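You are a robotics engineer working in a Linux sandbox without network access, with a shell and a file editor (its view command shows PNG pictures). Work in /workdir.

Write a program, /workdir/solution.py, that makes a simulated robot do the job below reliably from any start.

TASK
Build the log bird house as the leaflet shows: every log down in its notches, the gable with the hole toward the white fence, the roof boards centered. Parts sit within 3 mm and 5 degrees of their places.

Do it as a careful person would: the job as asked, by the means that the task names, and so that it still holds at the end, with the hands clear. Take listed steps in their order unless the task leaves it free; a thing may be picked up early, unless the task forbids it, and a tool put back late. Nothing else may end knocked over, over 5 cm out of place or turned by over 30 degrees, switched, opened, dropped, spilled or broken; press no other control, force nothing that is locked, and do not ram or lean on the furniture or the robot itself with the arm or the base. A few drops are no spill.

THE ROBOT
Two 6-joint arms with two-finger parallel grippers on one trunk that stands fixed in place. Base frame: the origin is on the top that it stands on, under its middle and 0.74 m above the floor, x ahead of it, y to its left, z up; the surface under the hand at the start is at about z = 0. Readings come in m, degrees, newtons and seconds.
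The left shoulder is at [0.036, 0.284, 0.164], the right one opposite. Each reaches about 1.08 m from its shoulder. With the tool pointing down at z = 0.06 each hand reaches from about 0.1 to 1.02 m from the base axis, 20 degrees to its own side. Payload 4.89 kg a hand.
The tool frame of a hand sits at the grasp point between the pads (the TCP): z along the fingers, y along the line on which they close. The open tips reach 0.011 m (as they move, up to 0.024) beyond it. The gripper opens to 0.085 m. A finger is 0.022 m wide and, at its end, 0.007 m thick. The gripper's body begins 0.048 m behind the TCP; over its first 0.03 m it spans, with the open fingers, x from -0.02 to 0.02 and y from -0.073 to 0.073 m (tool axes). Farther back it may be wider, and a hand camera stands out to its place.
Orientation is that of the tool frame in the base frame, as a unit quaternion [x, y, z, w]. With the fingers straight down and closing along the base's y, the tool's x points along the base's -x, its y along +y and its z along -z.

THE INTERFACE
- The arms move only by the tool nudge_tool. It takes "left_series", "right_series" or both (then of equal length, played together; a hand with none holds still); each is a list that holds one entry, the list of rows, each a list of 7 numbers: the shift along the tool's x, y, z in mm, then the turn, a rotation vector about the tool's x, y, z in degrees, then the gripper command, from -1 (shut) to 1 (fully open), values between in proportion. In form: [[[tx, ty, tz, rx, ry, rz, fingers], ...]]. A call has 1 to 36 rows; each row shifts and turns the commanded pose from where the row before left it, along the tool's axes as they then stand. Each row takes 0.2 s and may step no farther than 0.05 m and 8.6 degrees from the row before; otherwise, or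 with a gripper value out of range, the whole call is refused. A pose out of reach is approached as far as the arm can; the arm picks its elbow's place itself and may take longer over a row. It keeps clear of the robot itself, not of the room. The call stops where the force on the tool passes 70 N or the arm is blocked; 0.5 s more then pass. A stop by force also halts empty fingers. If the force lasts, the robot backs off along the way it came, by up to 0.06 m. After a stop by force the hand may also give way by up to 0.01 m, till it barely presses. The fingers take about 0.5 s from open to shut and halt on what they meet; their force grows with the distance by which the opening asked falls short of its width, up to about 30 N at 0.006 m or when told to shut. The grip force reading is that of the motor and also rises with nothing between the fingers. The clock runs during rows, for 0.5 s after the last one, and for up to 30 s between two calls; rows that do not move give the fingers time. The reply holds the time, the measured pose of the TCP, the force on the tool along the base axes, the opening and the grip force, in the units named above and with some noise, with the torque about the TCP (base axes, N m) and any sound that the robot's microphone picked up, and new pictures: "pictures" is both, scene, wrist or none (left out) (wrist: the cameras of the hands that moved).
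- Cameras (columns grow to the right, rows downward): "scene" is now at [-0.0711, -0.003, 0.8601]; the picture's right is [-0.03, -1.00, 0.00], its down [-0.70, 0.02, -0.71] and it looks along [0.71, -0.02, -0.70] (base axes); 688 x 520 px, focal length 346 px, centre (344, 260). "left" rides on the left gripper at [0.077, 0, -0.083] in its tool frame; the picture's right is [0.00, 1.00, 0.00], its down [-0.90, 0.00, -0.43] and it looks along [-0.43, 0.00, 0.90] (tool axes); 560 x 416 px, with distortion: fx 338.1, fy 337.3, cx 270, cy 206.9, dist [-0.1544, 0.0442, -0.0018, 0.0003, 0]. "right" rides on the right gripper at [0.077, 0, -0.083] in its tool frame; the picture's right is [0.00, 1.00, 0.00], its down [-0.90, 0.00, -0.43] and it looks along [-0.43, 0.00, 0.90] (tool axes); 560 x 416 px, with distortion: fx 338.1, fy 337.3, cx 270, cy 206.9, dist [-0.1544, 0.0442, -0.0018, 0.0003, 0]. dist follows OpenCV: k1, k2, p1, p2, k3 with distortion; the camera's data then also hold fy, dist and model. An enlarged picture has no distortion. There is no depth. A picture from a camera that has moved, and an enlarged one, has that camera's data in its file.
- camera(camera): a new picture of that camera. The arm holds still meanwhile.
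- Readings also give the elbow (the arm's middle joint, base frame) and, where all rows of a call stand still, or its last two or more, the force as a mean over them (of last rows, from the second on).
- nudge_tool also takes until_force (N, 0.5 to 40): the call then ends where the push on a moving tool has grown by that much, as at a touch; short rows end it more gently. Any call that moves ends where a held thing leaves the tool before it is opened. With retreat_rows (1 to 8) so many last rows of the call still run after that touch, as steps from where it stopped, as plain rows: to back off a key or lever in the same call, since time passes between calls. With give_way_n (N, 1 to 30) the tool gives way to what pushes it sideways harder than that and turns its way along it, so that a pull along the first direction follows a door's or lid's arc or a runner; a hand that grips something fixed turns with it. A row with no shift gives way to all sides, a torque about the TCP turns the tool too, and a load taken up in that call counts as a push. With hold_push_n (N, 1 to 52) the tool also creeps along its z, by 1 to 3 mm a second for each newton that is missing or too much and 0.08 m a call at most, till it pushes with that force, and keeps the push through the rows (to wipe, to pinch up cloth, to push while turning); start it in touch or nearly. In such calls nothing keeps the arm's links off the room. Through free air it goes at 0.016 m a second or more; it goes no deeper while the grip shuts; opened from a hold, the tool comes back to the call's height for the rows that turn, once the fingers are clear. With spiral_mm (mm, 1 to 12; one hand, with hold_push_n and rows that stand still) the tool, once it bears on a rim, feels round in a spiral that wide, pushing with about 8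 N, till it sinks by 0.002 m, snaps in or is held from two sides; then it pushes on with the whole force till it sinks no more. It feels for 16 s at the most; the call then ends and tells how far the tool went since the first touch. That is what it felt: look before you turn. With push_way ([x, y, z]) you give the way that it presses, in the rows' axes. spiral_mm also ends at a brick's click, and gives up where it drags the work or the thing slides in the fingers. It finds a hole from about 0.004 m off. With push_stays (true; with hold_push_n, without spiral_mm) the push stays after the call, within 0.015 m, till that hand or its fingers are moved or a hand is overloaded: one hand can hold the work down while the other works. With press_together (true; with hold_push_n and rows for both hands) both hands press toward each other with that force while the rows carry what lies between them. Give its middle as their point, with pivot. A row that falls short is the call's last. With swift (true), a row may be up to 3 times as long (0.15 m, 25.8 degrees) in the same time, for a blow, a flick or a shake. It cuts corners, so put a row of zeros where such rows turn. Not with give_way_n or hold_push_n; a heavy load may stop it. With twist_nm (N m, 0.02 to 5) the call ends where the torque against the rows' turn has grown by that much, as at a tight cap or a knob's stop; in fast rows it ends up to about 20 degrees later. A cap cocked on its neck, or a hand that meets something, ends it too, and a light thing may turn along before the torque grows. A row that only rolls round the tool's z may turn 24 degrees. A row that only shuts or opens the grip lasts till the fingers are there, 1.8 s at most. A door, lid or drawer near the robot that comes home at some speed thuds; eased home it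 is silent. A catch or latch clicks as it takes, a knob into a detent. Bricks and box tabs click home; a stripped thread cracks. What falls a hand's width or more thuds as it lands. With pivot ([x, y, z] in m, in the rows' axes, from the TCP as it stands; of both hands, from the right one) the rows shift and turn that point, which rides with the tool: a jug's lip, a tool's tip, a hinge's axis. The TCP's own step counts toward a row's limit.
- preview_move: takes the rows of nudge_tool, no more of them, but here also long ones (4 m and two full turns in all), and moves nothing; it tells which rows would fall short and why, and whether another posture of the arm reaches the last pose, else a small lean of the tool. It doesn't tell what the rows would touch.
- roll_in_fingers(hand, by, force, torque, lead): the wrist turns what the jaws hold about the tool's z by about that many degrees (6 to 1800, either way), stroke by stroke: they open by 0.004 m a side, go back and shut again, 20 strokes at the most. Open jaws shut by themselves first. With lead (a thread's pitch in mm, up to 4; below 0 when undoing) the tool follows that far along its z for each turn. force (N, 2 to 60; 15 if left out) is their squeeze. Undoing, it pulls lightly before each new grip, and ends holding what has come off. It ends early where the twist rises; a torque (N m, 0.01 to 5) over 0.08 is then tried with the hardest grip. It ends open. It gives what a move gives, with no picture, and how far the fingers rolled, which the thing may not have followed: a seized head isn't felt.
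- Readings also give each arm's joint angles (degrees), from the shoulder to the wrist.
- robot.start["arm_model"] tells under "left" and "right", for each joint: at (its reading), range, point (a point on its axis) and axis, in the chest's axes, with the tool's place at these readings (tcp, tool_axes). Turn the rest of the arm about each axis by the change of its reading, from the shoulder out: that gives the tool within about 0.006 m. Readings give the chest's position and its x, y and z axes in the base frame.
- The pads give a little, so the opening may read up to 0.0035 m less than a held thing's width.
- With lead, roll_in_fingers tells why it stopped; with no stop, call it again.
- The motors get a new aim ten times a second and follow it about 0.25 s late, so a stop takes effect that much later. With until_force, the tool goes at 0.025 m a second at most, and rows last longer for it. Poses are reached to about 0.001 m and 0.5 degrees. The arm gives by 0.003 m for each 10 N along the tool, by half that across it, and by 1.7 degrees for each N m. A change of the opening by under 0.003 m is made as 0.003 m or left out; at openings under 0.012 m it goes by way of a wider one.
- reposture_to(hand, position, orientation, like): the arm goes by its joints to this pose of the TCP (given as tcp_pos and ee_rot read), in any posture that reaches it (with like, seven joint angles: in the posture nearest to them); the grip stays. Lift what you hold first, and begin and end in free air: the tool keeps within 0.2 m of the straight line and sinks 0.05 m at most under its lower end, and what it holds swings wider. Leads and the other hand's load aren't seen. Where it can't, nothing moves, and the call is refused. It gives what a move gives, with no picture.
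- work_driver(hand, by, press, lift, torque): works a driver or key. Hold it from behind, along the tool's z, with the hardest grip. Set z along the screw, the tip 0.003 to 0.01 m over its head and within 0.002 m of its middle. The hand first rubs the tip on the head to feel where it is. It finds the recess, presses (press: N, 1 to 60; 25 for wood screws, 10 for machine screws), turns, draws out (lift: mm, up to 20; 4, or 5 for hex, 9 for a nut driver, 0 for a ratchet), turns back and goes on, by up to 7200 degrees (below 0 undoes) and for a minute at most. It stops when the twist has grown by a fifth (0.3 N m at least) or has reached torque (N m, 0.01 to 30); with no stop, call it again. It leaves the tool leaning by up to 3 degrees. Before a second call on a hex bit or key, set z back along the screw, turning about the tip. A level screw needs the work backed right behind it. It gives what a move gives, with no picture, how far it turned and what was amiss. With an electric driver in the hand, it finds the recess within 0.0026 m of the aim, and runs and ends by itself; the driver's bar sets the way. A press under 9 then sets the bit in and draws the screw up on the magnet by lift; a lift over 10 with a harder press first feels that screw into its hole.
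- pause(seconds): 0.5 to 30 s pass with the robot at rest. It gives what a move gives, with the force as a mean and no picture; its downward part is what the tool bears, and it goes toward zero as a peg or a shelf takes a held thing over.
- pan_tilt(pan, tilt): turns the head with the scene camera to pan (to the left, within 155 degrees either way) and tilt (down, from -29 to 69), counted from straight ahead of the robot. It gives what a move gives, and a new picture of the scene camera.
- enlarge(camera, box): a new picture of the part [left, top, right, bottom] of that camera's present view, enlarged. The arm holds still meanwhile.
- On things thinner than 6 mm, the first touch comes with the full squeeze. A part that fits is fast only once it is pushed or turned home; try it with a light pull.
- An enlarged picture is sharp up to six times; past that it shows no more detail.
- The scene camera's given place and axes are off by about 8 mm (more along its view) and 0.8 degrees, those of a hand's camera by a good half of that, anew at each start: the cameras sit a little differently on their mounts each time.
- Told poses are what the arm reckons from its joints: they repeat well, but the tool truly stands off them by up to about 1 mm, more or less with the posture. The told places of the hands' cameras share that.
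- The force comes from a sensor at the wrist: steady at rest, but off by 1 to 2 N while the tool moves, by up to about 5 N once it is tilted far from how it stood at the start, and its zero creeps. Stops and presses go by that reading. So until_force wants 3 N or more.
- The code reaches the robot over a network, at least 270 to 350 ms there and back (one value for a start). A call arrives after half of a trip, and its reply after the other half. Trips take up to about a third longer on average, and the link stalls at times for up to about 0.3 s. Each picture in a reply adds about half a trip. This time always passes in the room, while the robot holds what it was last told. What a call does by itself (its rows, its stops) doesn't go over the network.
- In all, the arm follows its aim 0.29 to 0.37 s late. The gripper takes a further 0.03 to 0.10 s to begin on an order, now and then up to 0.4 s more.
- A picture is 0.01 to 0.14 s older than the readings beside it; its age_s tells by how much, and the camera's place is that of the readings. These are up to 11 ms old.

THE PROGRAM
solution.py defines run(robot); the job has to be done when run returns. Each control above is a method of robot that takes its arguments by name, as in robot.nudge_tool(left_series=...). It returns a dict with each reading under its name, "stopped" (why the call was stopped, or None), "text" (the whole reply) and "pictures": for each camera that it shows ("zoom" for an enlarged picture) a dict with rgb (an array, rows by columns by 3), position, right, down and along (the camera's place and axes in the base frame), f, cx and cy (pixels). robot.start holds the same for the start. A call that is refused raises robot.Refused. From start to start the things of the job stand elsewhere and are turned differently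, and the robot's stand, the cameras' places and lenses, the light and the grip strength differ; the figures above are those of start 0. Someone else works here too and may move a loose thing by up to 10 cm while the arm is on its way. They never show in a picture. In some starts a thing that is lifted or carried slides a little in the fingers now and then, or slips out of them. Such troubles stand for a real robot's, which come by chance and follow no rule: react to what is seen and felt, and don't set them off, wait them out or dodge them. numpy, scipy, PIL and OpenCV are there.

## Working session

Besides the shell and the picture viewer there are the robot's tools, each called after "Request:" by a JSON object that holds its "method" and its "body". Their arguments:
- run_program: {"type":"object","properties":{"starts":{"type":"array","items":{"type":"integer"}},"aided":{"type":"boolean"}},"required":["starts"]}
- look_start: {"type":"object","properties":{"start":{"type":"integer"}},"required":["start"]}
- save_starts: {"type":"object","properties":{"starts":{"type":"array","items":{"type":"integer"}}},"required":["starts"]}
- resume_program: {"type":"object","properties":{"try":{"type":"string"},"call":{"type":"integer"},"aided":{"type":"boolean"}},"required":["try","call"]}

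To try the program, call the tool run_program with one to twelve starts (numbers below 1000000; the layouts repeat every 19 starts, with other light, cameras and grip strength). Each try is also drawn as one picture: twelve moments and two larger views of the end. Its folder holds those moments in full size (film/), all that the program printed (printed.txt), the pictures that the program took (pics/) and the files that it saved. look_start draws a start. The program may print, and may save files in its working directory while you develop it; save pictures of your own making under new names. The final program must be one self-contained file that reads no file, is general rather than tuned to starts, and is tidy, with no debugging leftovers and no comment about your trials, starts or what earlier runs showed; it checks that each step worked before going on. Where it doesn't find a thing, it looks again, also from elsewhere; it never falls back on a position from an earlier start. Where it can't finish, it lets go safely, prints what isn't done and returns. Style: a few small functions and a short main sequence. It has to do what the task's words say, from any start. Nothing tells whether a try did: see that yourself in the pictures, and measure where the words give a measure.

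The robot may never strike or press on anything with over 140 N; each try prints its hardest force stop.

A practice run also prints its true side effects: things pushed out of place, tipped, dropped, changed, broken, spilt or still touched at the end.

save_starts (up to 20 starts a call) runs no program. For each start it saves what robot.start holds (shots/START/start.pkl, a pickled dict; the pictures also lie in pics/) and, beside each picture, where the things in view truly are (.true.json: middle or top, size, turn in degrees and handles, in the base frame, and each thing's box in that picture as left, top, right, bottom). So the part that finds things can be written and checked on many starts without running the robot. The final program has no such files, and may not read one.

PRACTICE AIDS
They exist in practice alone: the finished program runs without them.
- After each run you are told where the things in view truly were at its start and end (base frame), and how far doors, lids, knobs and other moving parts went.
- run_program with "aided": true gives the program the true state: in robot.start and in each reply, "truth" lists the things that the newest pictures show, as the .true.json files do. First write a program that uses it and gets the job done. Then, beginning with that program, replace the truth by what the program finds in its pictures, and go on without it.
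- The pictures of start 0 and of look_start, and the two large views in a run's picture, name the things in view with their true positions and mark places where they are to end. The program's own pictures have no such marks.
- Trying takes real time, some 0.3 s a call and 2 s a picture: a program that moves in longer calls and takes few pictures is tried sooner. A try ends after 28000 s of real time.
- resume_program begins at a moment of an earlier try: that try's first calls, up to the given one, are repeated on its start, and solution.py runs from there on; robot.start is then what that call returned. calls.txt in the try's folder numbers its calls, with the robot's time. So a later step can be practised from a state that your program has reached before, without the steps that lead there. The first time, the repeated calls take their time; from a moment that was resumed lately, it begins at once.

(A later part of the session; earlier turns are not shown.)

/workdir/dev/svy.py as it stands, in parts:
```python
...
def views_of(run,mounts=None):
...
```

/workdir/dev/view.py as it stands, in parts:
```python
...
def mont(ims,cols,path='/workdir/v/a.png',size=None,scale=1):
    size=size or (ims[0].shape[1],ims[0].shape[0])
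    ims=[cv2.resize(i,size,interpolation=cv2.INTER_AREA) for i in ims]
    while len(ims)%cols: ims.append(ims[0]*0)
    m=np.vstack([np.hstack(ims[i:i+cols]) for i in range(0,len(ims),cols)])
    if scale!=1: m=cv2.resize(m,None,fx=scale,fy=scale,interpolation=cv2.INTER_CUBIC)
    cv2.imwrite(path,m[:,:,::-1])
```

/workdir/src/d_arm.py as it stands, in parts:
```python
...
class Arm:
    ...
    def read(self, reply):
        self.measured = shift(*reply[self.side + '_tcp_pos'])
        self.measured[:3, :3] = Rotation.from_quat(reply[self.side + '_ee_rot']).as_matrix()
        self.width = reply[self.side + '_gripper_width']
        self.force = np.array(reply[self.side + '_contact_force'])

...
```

```bash
cd /workdir; cat src/a_geometry.py src/b_vision.py
```

```text
"""Builds the log bird house.

The hand cameras find the parts by fitting their shapes to the edges in the pictures. A box model of the
room keeps arms and hands clear and decides which hand takes a part and how. Lengths are in metres.
"""
import functools
import itertools

import cv2
import numpy as np
from scipy.optimize import least_squares
from scipy.spatial import ConvexHull
from scipy.spatial.transform import Rotation

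MM = 0.001
DEG = np.pi / 180


class Trouble(Exception):
    """A step that didn't work."""


# ---------------------------------------------------------------- poses (4 x 4 matrices)

def shift(x=0.0, y=0.0, z=0.0):
    pose = np.eye(4)
    pose[:3, 3] = x, y, z
    return pose


def twist(v):
    """The pose of a shift v[:3] and a rotation vector v[3:]."""
    pose = shift(*v[:3])
    pose[:3, :3] = cv2.Rodrigues(np.array(v[3:], float))[0]
    return pose


def untwist(pose):
    return np.r_[pose[:3, 3], Rotation.from_matrix(pose[:3, :3]).as_rotvec()]


def turn(axis, degrees):
    return twist(np.eye(6)[3 + 'xyz'.index(axis)] * degrees * DEG)


def inv(pose):
    return np.linalg.inv(pose)


def apply(pose, points):
    return points @ pose[:3, :3].T + pose[:3, 3]


def moved(frame, bodies):
    """Bodies are pairs of a shape and its pose."""
    return [(shape, frame @ pose) for shape, pose in bodies]


def unit(v):
    return v / np.linalg.norm(v, axis=-1, keepdims=True)


def gap(a, b):
    """Distance and angle (degrees) between two poses."""
    v = untwist(inv(a) @ b)
    return np.linalg.norm(v[:3]), np.linalg.norm(v[3:]) / DEG


# ---------------------------------------------------------------- shapes

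def block(x, y, z):
    """The corners of a box, from its ranges in mm."""
    return np.array(list(itertools.product(x, y, z))) * MM


def slab(outline):
    """The corners of an (x, z) outline in mm that is as thick as a log."""
    return np.array([(x, y, z) for x, z in outline for y in (-10, 10)]) * MM


class Shape:
    """A union of convex solids, with points along its edges and with boxes around it."""

    def __init__(self, solids, step=2.5 * MM, one_box=True):
        self.solids, self.step = solids, step
        groups = [np.concatenate(solids)] if one_box else solids
        self.boxes = [((g.max(0) + g.min(0)) / 2, np.ptp(g, axis=0) / 2) for g in groups]

    def faces(self):
        faces = [np.unique(ConvexHull(s).equations.round(7), axis=0) for s in self.solids]
        most = max(map(len, faces))
        return np.array([np.r_[f, f[[0] * (most - len(f))]] for f in faces], np.float32)

    def edges(self):
        """Rows of a point, the edge's direction and the normals of the two faces that meet there."""
        edges = np.array([row for solid in self.solids for row in self.edge_points(ConvexHull(solid))])
        for own, other in ((2, 3), (3, 2)):
            normal = edges[:, own]
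            beyond = edges[:, 0] + unit(np.cross(np.cross(normal, edges[:, other]), normal)) * 0.2 * MM
            runs_on = self.holds(beyond - normal * 0.02 * MM) & ~self.holds(beyond + normal * 0.02 * MM)
            edges = edges[~runs_on]
        return edges

    def skin(self):
        """Points on the boxes, about a centimetre apart."""
        points = []
        for middle, half in self.boxes:
            grid = np.array(list(itertools.product(*[np.linspace(-1, 1, 2 + int(h / 0.007)) for h in half])))
            points.append(middle + half * grid[abs(grid).max(1) == 1])
        return np.concatenate(points)

    def edge_points(self, hull):
        for i, neighbours in enumerate(hull.neighbors):
            for j in neighbours[neighbours > i]:
                first, second = hull.equations[[i, j], :3]
                if first @ second < 0.98:
                    a, b = hull.points[np.intersect1d(hull.simplices[i], hull.simplices[j])]
                    count = int(round(np.linalg.norm(b - a) / self.step))
                    for k in range(count):
                        yield a + (b - a) * (k + 0.5) / count, unit(b - a), first, second

    def heights(self, points):
        return np.tensordot(points.astype(np.float32), self.faces[..., :3], (-1, -1)) + self.faces[..., 3]

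    def holds(self, points):
        return (self.heights(points).max(-1) < 0).any(-1)

    def hides(self, points, eye):
        """Which points lie behind the shape, seen from the eye."""
        near, far = self.heights(points) + 0.05 * MM, self.heights(eye)
        share = near / (near - far + 1e-12)
        enter = np.where(near > 0, np.where(far < 0, share, 2), 0).max(-1)
        leave = np.where(far > 0, np.where(near < 0, share, -1), 1).min(-1)
        return (enter < leave).any(-1)


def log_shape(length, notch, bottom=-11):
    """An eight-sided log along x, with a notch above and below near either end."""
    def piece(*rings):
        return np.array([(x, sy * y, max(sz * z, bottom)) for x, ring in rings for y, z in ring
                         for sy in (-1, 1) for sz in (-1, 1)]) * MM

    full, eased, neck = [(10, 5.9), (5, 10.8)], [(10, 4.9), (5, 9.8)], [(10, 4.8), (9.2, 5.5)]
    inner, outer, end = notch - 10.6, notch + 10.6, length / 2
    solids = [piece((-inner, eased), (1 - inner, full), (inner - 1, full), (inner, eased))]
    for s in (-1, 1):
        solids.append(piece((s * inner, neck), (s * outer, neck)))
        solids.append(piece((s * outer, eased), (s * (outer + 1), full), (s * (end - 1), full), (s * end, eased)))
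    return Shape(solids)


def gable_shape():
    """A gable along x; the origin is in the middle of its base."""
    def roof(x):
        return x, EAVE[1] + (EAVE[0] - x) * np.tan(PITCH * DEG)

    half = [[(84, 0), (84, 18.9), (78.3, 18.9), EAVE, (EAVE[0], 0)],
            [(EAVE[0], 0), EAVE, roof(55.6), (55.6, 0)],
            [(55.6, 5.4), roof(55.6), roof(34.4), (34.4, 5.4)],
            [(34.4, 0), roof(34.4), roof(11.6), (10.6, 60.5), (10.6, 0)]]
    middle = slab([(-10.6, 0), (10.6, 0), (10.6, RIDGE_SEAT), (-10.6, RIDGE_SEAT)])
    return Shape([middle] + [slab([(s * x, z) for x, z in outline]) for outline in half for s in (-1, 1)], one_box=False)


def fence_shape():
    posts = [block((125.5, 130.5), (y - 2.5, y + 2.5), (20, 38)) for y in range(-75, 76, 25)]
    return Shape([block((125, 131), (-80, 80), (38, 43))] + posts)


EAVE, PITCH, RIDGE_SEAT = (73.9, 12.9), 38.0, 55.5
SHORT, LONG, GABLE = log_shape(150, 45), log_shape(180, 60), gable_shape()
BOARD = Shape([block((-90, 90), (-19, 19), (-4.5, 4.5))])

# The floor's origin is under the middle of the house, and its x points to the fence.
FLOOR = [(Shape([block((-100, 135), (-90, 90), (0, 20))]), shift()), (fence_shape(), shift())]
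FLOOR += [(log_shape(180, 60, bottom=0), shift(0, y * MM, 20 * MM)) for y in (-45, 45)]

# A stand's origin is under the middle of its card's lower edge, and the card leans toward its x.
STAND = [(Shape([block((0, 3), (-208, 208), (0, 306))], 8 * MM), shift(z=3 * MM) @ turn('y', 30)),
         (Shape([block((0, 195), (-208, 208), (0, 3))], 8 * MM), shift())]
TABLE = [(Shape([block((-500, 1500), (-1500, 1500), (-500, 0))]), shift())]


# ---------------------------------------------------------------- pictures

FAINT = 0.05


class View:
    """A picture with its camera; screens are the (shape, pose) of what stands before the lens."""

    def __init__(self, picture, mount=np.eye(4), screens=()):
        self.told = shift(*picture['position'])
        axes = np.column_stack([picture['right'], picture['down'], picture['along']])
        self.told[:3, :3] = Rotation.from_matrix(axes).as_matrix()
        self.pose = self.told @ mount
        self.focal = np.array([picture['f'], picture.get('fy', picture['f'])])
        self.centre = np.array([picture['cx'], picture['cy']])
        self.dist = picture.get('dist', np.zeros(5))
        self.rgb = cv2.GaussianBlur(picture['rgb'].astype(np.float32), (0, 0), 0.7)
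        self.screens = list(screens)

    def project(self, points):
        local = apply(inv(self.pose), points)
        x, y = np.moveaxis(local[..., :2] / np.maximum(local[..., 2:], MM), -1, 0).clip(-1.5, 1.5)
        k1, k2, p1, p2 = self.dist[:4]
        r2 = x * x + y * y
        grow = 1 + k1 * r2 + k2 * r2 * r2
        bent = np.stack([x * grow + 2 * p1 * x * y + p2 * (r2 + 2 * x * x),
                         y * grow + p1 * (r2 + 2 * y * y) + 2 * p2 * x * y], -1)
        return bent * self.focal + self.centre

    def colours(self, pixels):
        return cv2.remap(self.rgb, pixels.astype(np.float32), None, cv2.INTER_LINEAR, borderMode=cv2.BORDER_REPLICATE)

    def shows(self, points, others=()):
        """Which points lie in the picture and behind nothing."""
        pixels = self.project(points)
        seen = ((pixels > 3) & (pixels < np.array(self.rgb.shape[1::-1]) - 4)).all(-1)
        for shape, pose in self.screens + list(others):
            back = inv(pose)
            seen[seen] = ~shape.hides(apply(back, points[seen]), apply(back, self.pose[:3, 3]))
        return seen


class Outline:
    """The outline that bodies (shape, pose within the frame) have in a view, and the contrast across it."""

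    def __init__(self, view, bodies, frame, others, reach):
        self.view, self.reach = view, reach
        placed = moved(frame, bodies)
        edges = np.concatenate([shape.edges @ pose[:3, :3].T + np.outer([1, 0, 0, 0], pose[:3, 3]) for shape, pose in placed])
        facing = np.einsum('nij,nj->ni', edges[:, 2:], unit(view.pose[:3, 3] - edges[:, 0]))
        edges = edges[(facing.min(1) < 0) & (facing.max(1) > 0)]
        outward = unit(edges[:, 2] + edges[:, 3])
        seen = view.shows(edges[:, 0], placed + list(others))
        points, along, outward = edges[seen, 0], edges[seen, 1], outward[seen]
        self.points = apply(inv(frame), points)
        self.pixels = view.project(points)
        normals = unit((view.project(points + along * MM) - self.pixels)[:, ::-1] * (1, -1) + 1e-9)
        self.normals = normals * np.sign(((view.project(points + outward * MM) - self.pixels) * normals).sum(1, keepdims=True))
        self.slopes = np.stack([self.offsets(frame @ twist(step)) for step in np.eye(6) * 1e-4], 1) / 1e-4
        self.contrast = self.measure() if len(points) else np.zeros((0, 4 * reach + 1))

    def offsets(self, frame):
        """How far the outline moves outward, in pixels, with the bodies at another frame."""
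        return ((self.view.project(apply(frame, self.points)) - self.pixels) * self.normals).sum(1)

    def measure(self):
        steps = np.arange(-2 * self.reach - 1, 2 * self.reach + 2) / 2
        rgb = self.view.colours(self.pixels[:, None] + self.normals[:, None] * steps[:, None])
        change = rgb[:, 2:] - rgb[:, :-2]
        tones = change @ np.array([[0.25, 0.25, 0.25], [1, 0, -1], [-0.7, 1.4, -0.7]]).T
        level = cv2.blur(rgb.mean(-1), (13, 1))[:, 1:-1]
        return np.linalg.norm(tones, axis=-1) / (level + 25)

    def nearest_edges(self, within):
        """For each point the offset to the clearest edge nearby, and how clear that is (0 to 1)."""
        c, rows = self.contrast, np.arange(len(self.contrast))
        steps = np.arange(1 - 2 * self.reach, 2 * self.reach) / 2
        peaks = c[:, 1:-1] * (c[:, 1:-1] >= c[:, :-2]) * (c[:, 1:-1] > c[:, 2:])
        best = (peaks * np.exp(-(steps / within) ** 2) * (abs(steps) <= 1.5 * within)).argmax(1)
        a, b, d = (c[rows, best + k] for k in range(3))
        offset = steps[best] + 0.25 * (a - d) / np.minimum(a - 2 * b + d, -1e-9)
        strength = peaks[rows, best] * (abs(steps[best]) <= 1.5 * within)
        return np.where(strength > 0, offset, 0), strength ** 2 / (strength ** 2 + FAINT ** 2)


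def scan(outlines, spread):
    """The step, among a grid over the three widest freedoms, that gathers the most contrast."""
    slopes = np.concatenate([o.slopes for o in outlines])
    contrast = np.concatenate([o.contrast for o in outlines]).astype(np.float32)
    keep = slice(None, None, 1 + len(slopes) // 700)
    slopes, contrast = slopes[keep], (contrast / (contrast + 3 * FAINT))[keep]
    travel = np.percentile(abs(slopes), 98, axis=0) * spread
    wide = np.argsort(-travel)[:3]
    halves = np.clip(np.ceil(travel[wide] / 1.5), 1, 9).astype(int)
    steps = np.zeros((np.prod(2 * halves + 1), 6))
    steps[:, wide] = list(itertools.product(*[np.linspace(-1, 1, 2 * h + 1) for h in halves])) * spread[wide]
    coarse = (travel[wide] / halves).max()
    contrast = cv2.dilate(contrast, np.ones((1, 2 * int(coarse / 1.5) + 1), np.uint8))
    columns = ((steps @ slopes.T) * 2 + contrast.shape[1] / 2).astype(np.int32).clip(0, contrast.shape[1] - 1)
    best = steps[contrast[np.arange(len(slopes)), columns].sum(1).argmax()]
    narrower = spread.copy()
    narrower[wide] *= np.minimum(1, 2 / halves)
    return best, narrower, coarse


class Fit:
    """The frame, within spread (mm and degrees along its own axes) of a guess, that lays bodies on the pictures' edges.

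    match is the share of their outline that has an edge under it; doubt is how loosely each freedom is held.
    """

    def __init__(self, views, bodies, guess, spread, others=()):
        spread = np.array(spread) * np.repeat([MM, DEG], 3)
        self.pose, self.match, self.doubt, self.outlines = guess, 0.0, spread, []
        left, coarse = spread, np.inf
        while coarse > 1.6:
            outlines = [Outline(v, bodies, self.pose, others, 60 if coarse > 4 else 16) for v in views]
            if sum(len(o.points) for o in outlines) < 20:
                return
            step, left, coarse = scan(outlines, left)
            self.pose = self.pose @ twist(step)
        for within in (2.5, 1.8, 1.2, 1.2):
            self.outlines = [Outline(v, bodies, self.pose, others, 5) for v in views]
            self.settle(within, untwist(inv(guess) @ self.pose), spread)

    def settle(self, within, strayed, spread):
        slopes = np.concatenate([o.slopes for o in self.outlines])
        offsets, clear = np.concatenate([o.nearest_edges(within) for o in self.outlines], 1)
        step = np.zeros(6)
        for _ in range(4):
            weights = clear / (1 + ((offsets - slopes @ step) / (within / 2)) ** 2)
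            normal = slopes.T @ (slopes * weights[:, None]) / 2 + np.diag(spread ** -2.0)
            step = np.linalg.solve(normal, slopes.T @ (weights * offsets) / 2 - strayed / spread ** 2)
        self.pose = self.pose @ twist(step)
        self.doubt = np.sqrt(np.diag(np.linalg.inv(normal)))
        self.hits = clear * (abs(offsets - slopes @ step) < 1)
        self.match = self.hits.sum() / max(len(offsets), 20)


def calibrate(views, frame):
    """How the camera truly sits on its mount, and the floor's frame, from views of the floor."""
    mount = np.eye(4)
    for spread in ((14, 14, 6, 1, 1, 3), (2, 2, 2, 0.3, 0.3, 0.5)):
        fits = [Fit([view], FLOOR, frame, spread) for view in views]
        seen = [(f.outlines[0], *f.outlines[0].nearest_edges(1.2)) for f in fits if f.match > 0.4]
        if len(seen) < 3:
            raise Trouble('the floor is not seen well enough to set the camera')

        def misses(x):
            for view in views:
                view.pose = view.told @ twist(x[:6])
            floor = frame @ twist([x[6], x[7], 0, 0, 0, x[8]])
            return np.concatenate([(o.offsets(floor) - offset) * clear for o, offset, clear in seen])

        x = least_squares(misses, np.r_[untwist(mount), 0, 0, 0], loss='soft_l1', x_scale=MM).x
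        mount, frame = twist(x[:6]), frame @ twist([x[6], x[7], 0, 0, 0, x[8]])
    return mount, frame
```

```bash
cd /workdir; cat src/c_robot.py src/d_arm.py src/e_plan.py
```

```text
# ---------------------------------------------------------------- the robot's build

SIDES = {'left': 1, 'right': -1}
WIDE_OPEN = 0.085
DOWN = np.diag([-1.0, 1.0, -1.0, 1.0])
LENS = shift(0.077, 0, -0.083) @ turn('y', -25.5) @ turn('z', 90)
WRIST, UPPER_ARM, FOREARM = 0.242, 0.425, 0.392
UP = np.array([0.0, 0.0, 1.0])
PLENTY = 0.03

PALM = Shape([block((-20, 20), (-73, 73), (-90, -48)), block((-55, -30), (-18, 18), (-127, -88)),
              block((35, 102), (-18, 18), (-125, -78))], one_box=False)


def fingertip(width):
    """How far the tips reach beyond the tool's origin."""
    return np.sqrt(0.057 ** 2 - (width / 2 - 0.0055) ** 2) - 0.0327


@functools.lru_cache(None)
def fingers(millimetres):
    half, tip = millimetres / 2, fingertip(millimetres * MM) / MM
    pads = [block((-11, 11), (s * half, s * (half + 8)), (tip - 38, tip)) for s in (-1, 1)]
    knuckles = [block((-15, 15), (s * half, s * (half + 31)), (-48, tip - 36)) for s in (-1, 1)]
    return Shape(pads + knuckles, one_box=False)


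@functools.lru_cache(None)
def finger_screen(millimetres):
    """A little more than what the fingers hide from a camera."""
    half, tip = millimetres / 2, fingertip(millimetres * MM) / MM
    pads = [np.r_[block((-13, 13), (s * (half - 1.5), s * (half + 11)), (tip + 2,)),
                  block((-16, 16), (s * (half - 1.5), s * (half + 19)), (tip - 40,))] for s in (-1, 1)]
    knuckles = [np.r_[block((-17, 17), (s * (half - 1.5), s * (half + 27)), (tip - 35,)),
                      block((-22, 22), (s * 4, s * 73), (-52, -90))] for s in (-1, 1)]
    return Shape(pads + knuckles)


def arm_axes(side, place, way):
    """The arm's base and wrist, and its directions ahead, inward and along the wrist, for a tool's place and z."""
    s = SIDES[side]
    base, wrist = np.array([0.06, 0.42 * s, 0.164]), place - WRIST * way
    x, y, _ = (wrist - base).T
    heading = np.arctan2(y, x) + s * np.arcsin(np.minimum(0.134 / np.hypot(x, y), 1))
    ahead = np.column_stack([np.cos(heading), np.sin(heading), 0 * x])
    leftward = np.cross(UP, ahead)
    return base, wrist, ahead, -s * leftward, unit(np.cross(way, leftward))


def rolls(side, poses):
    """The angle of the last joint."""
    x, z = poses[:, :3, 0], poses[:, :3, 2]
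    along = arm_axes(side, poses[:, :3, 3], z)[4]
    return np.arctan2((x * np.cross(z, along)).sum(1), -(x * along).sum(1))


def links(side, poses):
    """The arm's links as capsules (from, to, radius) for tool poses, and which of these it reaches with ease."""
    z = poses[:, :3, 2]
    base, wrist, ahead, inward, along = arm_axes(side, poses[:, :3, 3], z)
    hinge = wrist - 0.1 * along
    out, up = ((hinge - base) * ahead).sum(1), hinge[:, 2] - base[2]
    span = np.hypot(out, up)
    lean = np.arctan2(out, up) - np.arccos(np.minimum((UPPER_ARM ** 2 + span ** 2 - FOREARM ** 2) / (2 * UPPER_ARM * span), 1))
    upper = ahead * np.sin(lean)[:, None] + UP * np.cos(lean)[:, None]
    shoulder = base + 0.138 * inward
    elbow = base + 0.007 * inward + UPPER_ARM * upper
    capsules = [(shoulder, shoulder + 0.4 * upper, 0.05), (shoulder - 0.1 * inward, shoulder + 0.02 * inward, 0.06),
                (elbow + 0.02 * inward, elbow + 0.14 * inward, 0.055), (elbow, hinge - 0.127 * inward, 0.038),
                (hinge - 0.147 * inward, hinge, 0.04), (hinge - 0.01 * along, wrist + 0.01 * along, 0.04),
                (wrist - 0.02 * z, wrist + 0.117 * z, 0.04)]
    easy = (span > 0.3) & (span < 0.808) & (abs(rolls(side, poses)) < 168 * DEG) & (abs((z * inward).sum(1)) < 0.93)
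    return capsules, easy & (along[:, 2] > -0.8) & ((along * ahead).sum(1) > -0.1)


def blend(side, a, b, shares):
    """Poses on the way from a to b; the last joint turns evenly and so stays in its range."""
    ends = np.array([a, b])
    weights = np.column_stack([1 - shares, shares])
    place, z, roll = weights @ ends[:, :3, 3], unit(weights @ ends[:, :3, 2]), weights @ rolls(side, ends)[:, None]
    along = arm_axes(side, place, z)[4]
    x = np.sin(roll) * np.cross(z, along) - np.cos(roll) * along
    poses = np.tile(np.eye(4), (len(shares), 1, 1))
    poses[:, :3] = np.stack([x, np.cross(z, x), z, place], -1)
    return poses


# ---------------------------------------------------------------- clearances

def boxes_of(bodies):
    """Obstacles are rounded boxes: the way into their frame, their half sizes and their rounding."""
    return [(inv(pose @ shift(*middle)), half, 0.0) for shape, pose in bodies for middle, half in shape.boxes]


def capsule_box(a, b, radius):
    pose = shift(*(a + b) / 2)
    pose[:3, :3] = np.linalg.svd((b - a)[None])[2].T
    return inv(pose), np.array([np.linalg.norm(b - a) / 2, 0, 0]), radius


def clearance(clouds, boxes):
    """For each cloud of points its least distance from the boxes, up to a distance that is plenty."""
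    def distance(points, back, half, radius):
        x, y, z = np.moveaxis(abs(apply(back, points)) - half, -1, 0)
        return np.sqrt(x.clip(0) ** 2 + y.clip(0) ** 2 + z.clip(0) ** 2) + np.maximum(x, np.maximum(y, z)).clip(None, 0) - radius

    middles = clouds.mean(1)
    sizes = np.linalg.norm(clouds - middles[:, None], axis=-1).max(1)
    least = np.full(len(clouds), PLENTY + 0.06)
    for box in boxes:
        near = np.flatnonzero(distance(middles, *box) - sizes < least)
        if len(near):
            least[near] = np.minimum(least[near], distance(clouds[near], *box).min(1))
    return least


def shape_clearance(shape, poses, boxes):
    return clearance(shape.skin @ poses[:, :3, :3].transpose(0, 2, 1) + poses[:, None, :3, 3], boxes)


def arm_clearance(side, poses, boxes):
    """The room that is left around the arm and the palm, beyond what they need; below zero where out of reach."""
    capsules, easy = links(side, poses)
    room = np.where(easy, PLENTY, -1.0)
    for a, b, radius in capsules:
        left = room > 0
        shares = np.linspace(0, 1, 2 + int(np.linalg.norm(b[0] - a[0]) / 0.02))[:, None]
        points = a[left, None] + (b - a)[left, None] * shares
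        room[left] = np.minimum(room[left], clearance(points, boxes) - radius - 0.008)
    left = room > 0
    room[left] = np.minimum(room[left], shape_clearance(PALM, poses[left], boxes) - 0.007)
    return room


# ---------------------------------------------------------------- an arm

class Arm:
    """One arm: its moves, its camera and what it holds."""

    def __init__(self, robot, side):
        self.robot, self.side = robot, side
        self.mount = np.eye(4)
        self.asked = WIDE_OPEN
        self.part = self.hold = None
        self.read(robot.start)
        self.pose = self.measured

    def read(self, reply):
        self.measured = shift(*reply[self.side + '_tcp_pos'])
        self.measured[:3, :3] = Rotation.from_quat(reply[self.side + '_ee_rot']).as_matrix()
        self.width = reply[self.side + '_gripper_width']
        self.force = np.array(reply[self.side + '_contact_force'])

    def play(self, poses, **options):
        """Runs through the poses, one to a row. Tells why it stopped short, if it did."""
        for first in range(0, len(poses), 36):
            rows = []
            for pose in poses[first:first + 36]:
                step = untwist(inv(self.pose) @ pose) / np.repeat([MM, DEG], 3)
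                rows.append([*map(float, step), 2 * self.asked / WIDE_OPEN - 1])
                self.pose = pose
            reply = self.robot.nudge_tool(**{self.side + '_series': [rows]}, pictures='none', **options)
            self.read(reply)
            if reply['stopped']:
                self.pose = self.measured
                return reply['stopped']
        return None

    def rows_to(self, start, goal, pace=1.0):
        """Poses from start to goal that begin and end gently."""
        fine = blend(self.side, start, goal, np.linspace(0, 1, 13))
        steps = np.array([gap(a, b) for a, b in zip(fine, fine[1:])]) / (0.045 * pace, 8.0)
        count = int(np.ceil(12 * steps.max() + 1.05))
        weights = np.minimum(1, 0.15 + 0.5 * np.minimum(np.arange(count), np.arange(count)[::-1]) + 0.15)
        weights = np.r_[0.3, 0.7, np.ones(max(0, count - 3)), 0.7, 0.3] if count > 2 else np.ones(count)
        return list(blend(self.side, start, goal, np.cumsum(weights) / weights.sum()))

    def follow(self, *goals, pace=1.0):
        stops = [self.pose, *goals]
        return self.play([pose for a, b in zip(stops, stops[1:]) for pose in self.rows_to(a, b, pace)])

    def grip(self, opening):
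        self.asked = min(opening, WIDE_OPEN)
        self.play([self.pose])

    def hand(self):
        return [(fingers(round(self.width / MM)), self.pose), (PALM, self.pose)]

    def look(self):
        picture = self.robot.camera(camera=self.side)['pictures'][self.side]
        view = View(picture, self.mount)
        self.pose = view.told @ inv(LENS)
        view.screens = [(finger_screen(round(self.width / MM)), self.pose)]
        view.side = self.side
        return view


# ---------------------------------------------------------------- parts, their places and the ways to hold them

class Kind:
    """What the parts of one kind share: a shape, the turns that leave it the same, and grasps.

    A hold is (roll about x, width, height of the line that the tool aims at, how far below it the tips reach,
    offsets along x), in degrees and mm. Each is tried with the tool tilted about its closing line.
    """

    def __init__(self, name, shape, turns, mark, holds):
        self.name, self.shape, self.turns = name, shape, np.array([shift()] + [turn(axis, 180) for axis in turns])
        grasps = []
        for roll, width, level, reach, offsets in holds:
            for offset, tilt in itertools.product(offsets, (0, -8, 8, -16, 16, -25, 25, -35, 35, -45, 45, -55, 55)):
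                beyond = (reach - 11 * np.sin(abs(tilt) * DEG)) / np.cos(tilt * DEG)
                tool = turn('x', roll) @ shift(offset * MM, 0, level * MM) @ turn('y', tilt) @ DOWN
                tool = tool @ shift(z=beyond * MM - fingertip(width * MM))
                x, y, z = apply(inv(tool @ LENS), np.array(mark) * MM)
                cost = (tilt / 25) ** 2 + (offset / 30) ** 2 + max(-tilt / 12, 0) ** 2 + 3 * (abs(y) > 0.55 * z)
                grasps.append((tool, width, turn('x', roll)[:3, 2], cost))
        tools = np.array([grasp[0] for grasp in grasps])
        roomy = shape_clearance(PALM, tools, boxes_of([(shape, shift())])) > 5 * MM
        self.tools, self.widths, self.ways, self.costs = (np.array(column)[roomy] for column in zip(*grasps))


def log_kind(name, shape, notch):
    offsets = [0, -10, 10, -20, 20, -30, 30, -42, 42]
    offsets = [o for o in offsets if abs(o) < notch - 12] + [-notch - 20, notch + 20]
    holds = [(0, 20, 0, 8.3, offsets), (90, 22, 0, 7.5, offsets), (45, 23, 0, 8.5, offsets), (135, 23, 0, 8.5, offsets)]
    return Kind(name, shape, 'xyz', (10 - notch, 0, 8), holds)


SHORT_LOG, LONG_LOG = log_kind('short log', SHORT, 45), log_kind('long log', LONG, 60)
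GABLE_END = Kind('gable', GABLE, 'z', (-76, 0, 15), [(0, 20, 30, 10, (0, -12, 12, -24, 24, -36, 36))])
ROOF_BOARD = Kind('roof board', BOARD, 'xyz', (-90, 0, 4), [(0, 38, 0, 1.5, (0, -10, 10, -20, 20, -30, 30, -45, 45, -60, 60))])


class Part:
    def __init__(self, kind, pose):
        self.kind, self.pose = kind, pose
        self.hole = None
        self.place = None


class Place:
    """Where a part belongs on the floor, and where the fingers let go of it."""

    def __init__(self, name, kind, pose, release=shift(), hole=None):
        self.name, self.kind, self.pose, self.release, self.hole = name, kind, pose, pose @ release, hole


def leaflet_steps():
    """The places, step by step as on the leaflet."""
    steps = []
    for layer in range(3):
        z = (31 + 22 * layer) * MM
        steps.append([Place(f'short log in layer {layer + 1}', SHORT_LOG, shift(x * MM, 0, z) @ turn('z', 90)) for x in (60, -60)])
        steps.append([Place(f'long log in layer {layer + 1}', LONG_LOG, shift(0, y * MM, z + 11 * MM)) for y in (45, -45)])
    top = shift(z=86 * MM)
    steps.append([Place(name, GABLE_END, top @ shift(x * MM) @ turn('z', 90), hole=x > 0)
                  for name, x in (('gable with the hole', 60), ('plain gable', -60))])
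    steps.append([Place('ridge log', LONG_LOG, top @ shift(z=(RIDGE_SEAT + 5.5) * MM))])
    slopes = [top @ turn('z', side) @ shift(0, -EAVE[0] * MM, EAVE[1] * MM) @ turn('x', PITCH) for side in (0, 180)]
    steps.append([Place('lower roof board', ROOF_BOARD, s @ shift(0, 19 * MM, 4.5 * MM), shift(0, 1 * MM, 0.5 * MM)) for s in slopes])
    steps.append([Place('upper roof board', ROOF_BOARD, s @ shift(0, 57 * MM, 4.5 * MM), shift(0, 6.5 * MM, 7.5 * MM)) for s in slopes])
    return steps


def backed_off(tools, ways, distance):
    tools = tools.copy()
    tools[..., :3, 3] += ways * distance
    return tools


def grasp_costs(side, kind, pose, boxes, spare, rise):
    """For each grasp of a kind, on a part at this pose: how cramped it is (inf where it won't do) and the tool's pose."""
    frames = (pose @ kind.turns)[:, None]
    tools, ways = frames @ kind.tools, (frames[..., :3, :3] @ kind.ways[..., None])[..., 0]
    room = np.where(tools[..., 2, 2] < -0.45, PLENTY, -1.0)
    for width, distance in itertools.product(set(kind.widths), (0, rise / 2, rise)):
        left = (room > 0) & (kind.widths == width)
        poses = backed_off(tools[left], ways[left], distance)
        free = shape_clearance(fingers(width + spare), poses, boxes) > 0.8 * MM
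        room[left] = np.where(free, room[left], -1)
        left &= room > 0
        if left.any():
            room[left] = np.minimum(room[left], arm_clearance(side, poses[free], boxes))
    costs = np.where(room > 0, 2 * (1 - room / 0.015).clip(0) ** 2, np.inf)
    best, each = costs.argmin(0), np.arange(len(kind.tools))
    return costs[best, each], tools[best, each]
```

```bash
cd /workdir; cat dev/build.py dev/hook.py dev/rec.py dev/svy.py dev/lib.py dev/view.py dev/survey0.py dev/lift0.py dev/feas2.py; ls runs runs/007_start0 runs/007_start0/pics | head -80
```

```text
import sys,glob
parts=sys.argv[1:]
src=sorted(glob.glob('/workdir/src/*.py'))
if parts and len(parts[0])==1: src=[f for f in src if f.split('/')[-1][0]<=parts[0]]; parts=parts[1:]
open('/workdir/solution.py','w').write(''.join(open(f).read() for f in src+['/workdir/dev/%s.py'%p for p in parts]))


# ---------------------------------------------------------------- dev only
import pickle as _pickle


class _Recorder:
    def __init__(self, robot):
        self._robot, self.start, self.Refused = robot, robot.start, robot.Refused
        self._file = open('log.pkl', 'wb')
        self._n = 0
        self._save('start', {}, robot.start)

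    def _save(self, name, args, reply):
        slim = dict(reply)
        slim['pictures'] = {c: {k: v for k, v in p.items() if k != 'rgb'} for c, p in reply.get('pictures', {}).items()}
        _pickle.dump((name, args, slim), self._file)
        self._file.flush()

    def __getattr__(self, name):
        def call(**args):
            reply = getattr(self._robot, name)(**args)
            self._n += 1
            self._save(name, args, reply)
            text = reply.get('text', '')
            odd = [l for l in text.split('\n') if any(w in l for w in ('leant', 'stopped', 'thud', 'sound', 'short', 'heard'))]
            if odd:
                print('  [call %d t=%s] %s' % (self._n, reply.get('t'), ' | '.join(odd)))
            return reply
        return call


_run = run


def run(robot):
    np.set_printoptions(precision=2, suppress=True, linewidth=170)
    _run(_Recorder(robot))
import pickle,glob,cv2
def load_log(run):
    d=f'/workdir/runs/{run}'
    out=[]
    with open(d+'/log.pkl','rb') as f:
        while True:
            try: out.append(pickle.load(f))
            except EOFError: break
    files={}
    for p in sorted(glob.glob(d+'/pics/*.png'),key=lambda p:int(p.split('/')[-1].split('_')[0])):
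        files.setdefault(p.split('_')[-1][:-4],[]).append(p)
    class Pic(dict):
        def __missing__(self,k):
            if k=='rgb': return cv2.imread(self['file'])[:,:,::-1].copy()
            raise KeyError(k)
    for name,args,r in out:
        for c in r['pictures']:
            r['pictures'][c]=Pic(r['pictures'][c]); r['pictures'][c]['file']=files[c].pop(0) if files.get(c) else None
    return out
import sys; sys.path.insert(0,'/workdir/dev')
from lib import *; from view import *; from rec import *
import json
exec(source('d'))
def views_of(run,mounts=None):
    L=load_log(run); out=[]; w={}
    for name,a,r in L:
        for side in SIDES:
            if side+'_gripper_width' in r: w[side]=r[side+'_gripper_width']
        if name=='camera':
            side=a['camera']; v=View(r['pictures'][side],mounts[side] if mounts else np.eye(4)); T=v.told@inv(LENS)
            v.screens=[(finger_screen(round(w[side]/MM)),T)]; v.side=side; v.tool=T; out.append(v)
    return out
def truth(n):
    return json.load(open(f'/workdir/shots/{n%19}/pics/000_scene.true.json'))['things']
def xyyaw(p): return np.array([p[0,3]*1000,p[1,3]*1000,np.degrees(np.arctan2(p[1,0],p[0,0]))])
import sys,glob,pickle,time
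import numpy as np, cv2
np.set_printoptions(precision=2,suppress=True,linewidth=170)
def source(upto='z'):
    return ''.join(open(f).read() for f in sorted(glob.glob('/workdir/src/*.py')) if f.split('/')[-1][0]<=upto)
def draw(view,outlines,scale=2,hits=None):
    im=cv2.resize(view.rgb.clip(0,255).astype(np.uint8),None,fx=scale,fy=scale,interpolation=cv2.INTER_CUBIC)
    for o in outlines:
        if o.view is not view: continue
        off,cl=o.nearest_edges(1.2)
        for p,f,c in zip(o.pixels,off,cl):
            col=(0,255,0) if abs(f)<1 and c>0.5 else (255,0,0)
            q=((p+0.5)*scale-0.5)
            cv2.circle(im,(int(q[0]*16),int(q[1]*16)),16,col,-1,cv2.LINE_AA,4)
    return im
def mm(v): return np.array(v)/np.repeat([0.001,np.pi/180],3)
import pickle,cv2,numpy as np
def load(run): return pickle.load(open(f'/workdir/runs/{run}/shots.pkl','rb'))
def mont(ims,cols,path='/workdir/v/a.png',size=None,scale=1):
    size=size or (ims[0].shape[1],ims[0].shape[0])
    ims=[cv2.resize(i,size,interpolation=cv2.INTER_AREA) for i in ims]
    while len(ims)%cols: ims.append(ims[0]*0)
    m=np.vstack([np.hstack(ims[i:i+cols]) for i in range(0,len(ims),cols)])
    if scale!=1: m=cv2.resize(m,None,fx=scale,fy=scale,interpolation=cv2.INTER_CUBIC)
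    cv2.imwrite(path,m[:,:,::-1])


def tool(x, y, z, yaw=0, tilt=0):
    return shift(x, y, z) @ turn('z', yaw) @ turn('y', tilt) @ DOWN


def run(robot):
    arms = [Arm(robot, side) for side in SIDES]
    for arm in arms:
        s = SIDES[arm.side]
        arm.follow(shift(z=0.42 - arm.pose[2, 3]) @ arm.pose, tool(0.5, 0.4 * s, 0.42))
    for arm in arms:
        s = SIDES[arm.side]
        arm.asked = 0
        for k, pose in enumerate([tool(0.6, 0.42 * s, 0.42), tool(0.68, 0.12 * s, 0.38, 0, 5), tool(0.73, 0.2 * s, 0.36, -90 * s, 10), tool(0.74, 0.46 * s, 0.38, -90 * s, 10),
                     tool(0.36, 0.3 * s, 0.45, -90 * s, -10)]):
            arm.follow(pose)
            a = arm.look().told
            if k in (1, 4):
                for i in range(2):
                    b = arm.look().told
                    print(arm.side, k, untwist(inv(a) @ b) / np.repeat([MM, DEG], 3))
                    a = b
        arm.follow(tool(0.5, 0.4 * s, 0.42))


def tool(x, y, z, yaw=0, tilt=0):
    return shift(x, y, z) @ turn('z', yaw) @ turn('y', tilt) @ DOWN


def say(robot, arm, what):
    r = robot.pause(seconds=0.5)
    print(what, np.array(r[arm.side + '_tcp_pos']) * 1000, r[arm.side + '_contact_force'], r[arm.side + '_ft_torque'], r[arm.side + '_gripper_width'], r[arm.side + '_joint angles'])


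def run(robot):
    L, R = [Arm(robot, side) for side in SIDES]
    for arm in L, R:
        s = SIDES[arm.side]
        arm.follow(shift(z=0.42 - arm.pose[2, 3]) @ arm.pose, tool(0.45, 0.3 * s, 0.42))
    L.follow(tool(0.36, 0.3, 0.45, -90, -10))
    stand = shift(0.066, -0.02)
    for step in ((0.05, 0.02), (-0.05, -0.02)):
        L.look()
        grasp = stand @ STAND[0][1] @ shift(0.0025, 0, 0.306 - 0.006) @ turn('z', 90) @ DOWN
        R.asked = 0.04
        R.follow(shift(z=0.06) @ grasp @ shift(z=-0.06), grasp @ shift(z=-0.06))
        R.look()
        print(R.play(R.rows_to(R.pose, grasp, 0.3), until_force=8))
        say(robot, R, 'at')
        R.grip(0)
        say(robot, R, 'shut')
        R.follow(shift(z=0.015) @ R.pose, pace=0.2)
        say(robot, R, 'lifted')
        L.look()
        R.follow(shift(*step) @ R.pose, pace=0.3)
        say(robot, R, 'moved')
        L.look()
        R.follow(shift(z=-0.015) @ R.pose, pace=0.1)
        say(robot, R, 'down')
        R.grip(0.04)
        R.follow(R.pose @ shift(z=-0.06))
        say(robot, R, 'off')
        stand = shift(*step) @ stand
    R.follow(shift(z=0.06) @ R.pose, tool(0.45, -0.3, 0.42))
    L.look()
exec(open('/workdir/dev/svy.py').read())
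exec(open('/workdir/src/e_plan.py').read())
for k in(SHORT_LOG,LONG_LOG,GABLE_END,ROOF_BOARD): print(k.name,len(k.tools))
CB={0:.031,1:.04,2:.03,3:.03,4:-.02,5:.027,6:.024,7:.05,8:.097,9:-.017,10:-.09,11:-.08}
LF={0:(568,58,-171.5),1:(554,-62,176),2:(572,69,174),3:(554,-60,180),4:(554,-45,174),5:(566,-66,176),6:(539,62,177),7:(541,113,180),8:(557,42,-175),9:(563,-14,-177),10:(563,-115,-178),11:(555,-36,-177)}
def floor_of(n):
    fl=truth(n)[0]; return shift(*fl['centre'][:2])@turn('z',fl['yaw']-90)@shift(-0.0175)
def descr(kind,i):
    G=kind.tools[i]; tilt=np.degrees(np.arctan2(-G[0,2],-G[2,2])); 
    s=G[0,3]+G[0,2]*(-(G[2,3]-(0.03 if kind is GABLE_END else 0))/G[2,2])
    return '%+3d/%+3d'%(round(s*1000),round(tilt))
if __name__=='__main__':
  for mode in sys.argv[1:]:
    print(mode,'  (l r) for: farshort0 farshort2 | Llong0 Rlong0 | fargable | ridge | lowL lowR upL upR')
    for n in list(range(12))+[15,18]:
        F=floor_of(n); yc=CB.get(n,.03); lf=LF.get(n,(560,0,180))
        card={'stay':shift(.066,yc),'45':shift(.111,yc),'90':shift(.156,0),'none':shift(-2)}[mode]
        fixed=TABLE+moved(card,STAND)+moved(shift(lf[0]*MM,lf[1]*MM)@turn('z',lf[2]),STAND)+moved(F,FLOOR)
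        line=''
        for k,step in enumerate(leaflet_steps()):
            step=sorted(step,key=lambda p:-(F@p.pose)[0 if p.kind in(SHORT_LOG,GABLE_END) else 1,3])
            for j,p in enumerate(step):
                if (k,j) in((0,0),(4,0),(1,0),(1,1),(6,0),(7,0),(8,0),(8,1),(9,0),(9,1)):
                    for side in SIDES:
                        c,T=grasp_costs(side,p.kind,F@p.release,boxes_of(fixed),5,0.03)
                        c=c+p.kind.costs; i=c.argmin()
                        line+=(descr(p.kind,i) if np.isfinite(c[i]) else '   -   ')+' '
                    line+='|'
                fixed=fixed+[(p.kind.shape,F@p.pose)]
        print('%2d'%n,line)
runs:
002_start1
003_start0
004_start0
005_start0
006_start0
007_start0
007_start1
007_start10
007_start11
007_start2
007_start3
007_start4
007_start5
007_start6
007_start7
007_start8
007_start9
008_start4

runs/007_start0:
calls.txt
film
film.png
log.pkl
pics
printed.txt
solution.py

runs/007_start0/pics:
000_left.json
000_left.png
000_right.json
000_right.png
000_scene.json
000_scene.png
005_left.json
005_left.png
008_left.json
008_left.png
009_left.json
009_left.png
010_left.json
010_left.png
013_left.json
013_left.png
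015_left.json
015_left.png
018_left.json
018_left.png
019_left.json
019_left.png
020_left.json
020_left.png
024_right.json
024_right.png
027_right.json
027_right.png
028_right.json
028_right.png
029_right.json
029_right.png
032_right.json
032_right.png
034_right.json
034_right.png
037_right.json
037_right.png
038_right.json
038_right.png
039_right.json
039_right.png
```

View /workdir/start0/pics/000_scene.png

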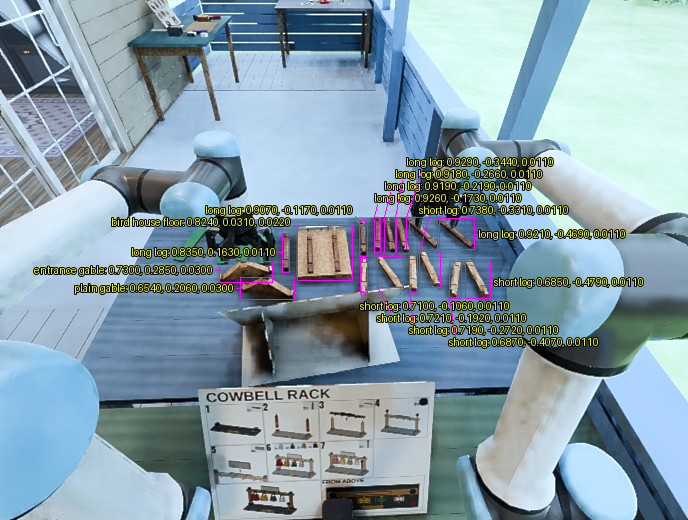

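```bash
cd /workdir; cat > /tmp/m.py <<'E'
exec(open('/workdir/dev/svy.py').read())
import sys
ims=[]
for n in (0,3):
    V=views_of(f'007_start{n}')
    ims+= [V[i].rgb.clip(0,255).astype(np.uint8) for i in (0,1,4,5,9,10,13,14)]
mont(ims,4,scale=0.8)
E
python3 /tmp/m.py
```

```text
(no output)
```

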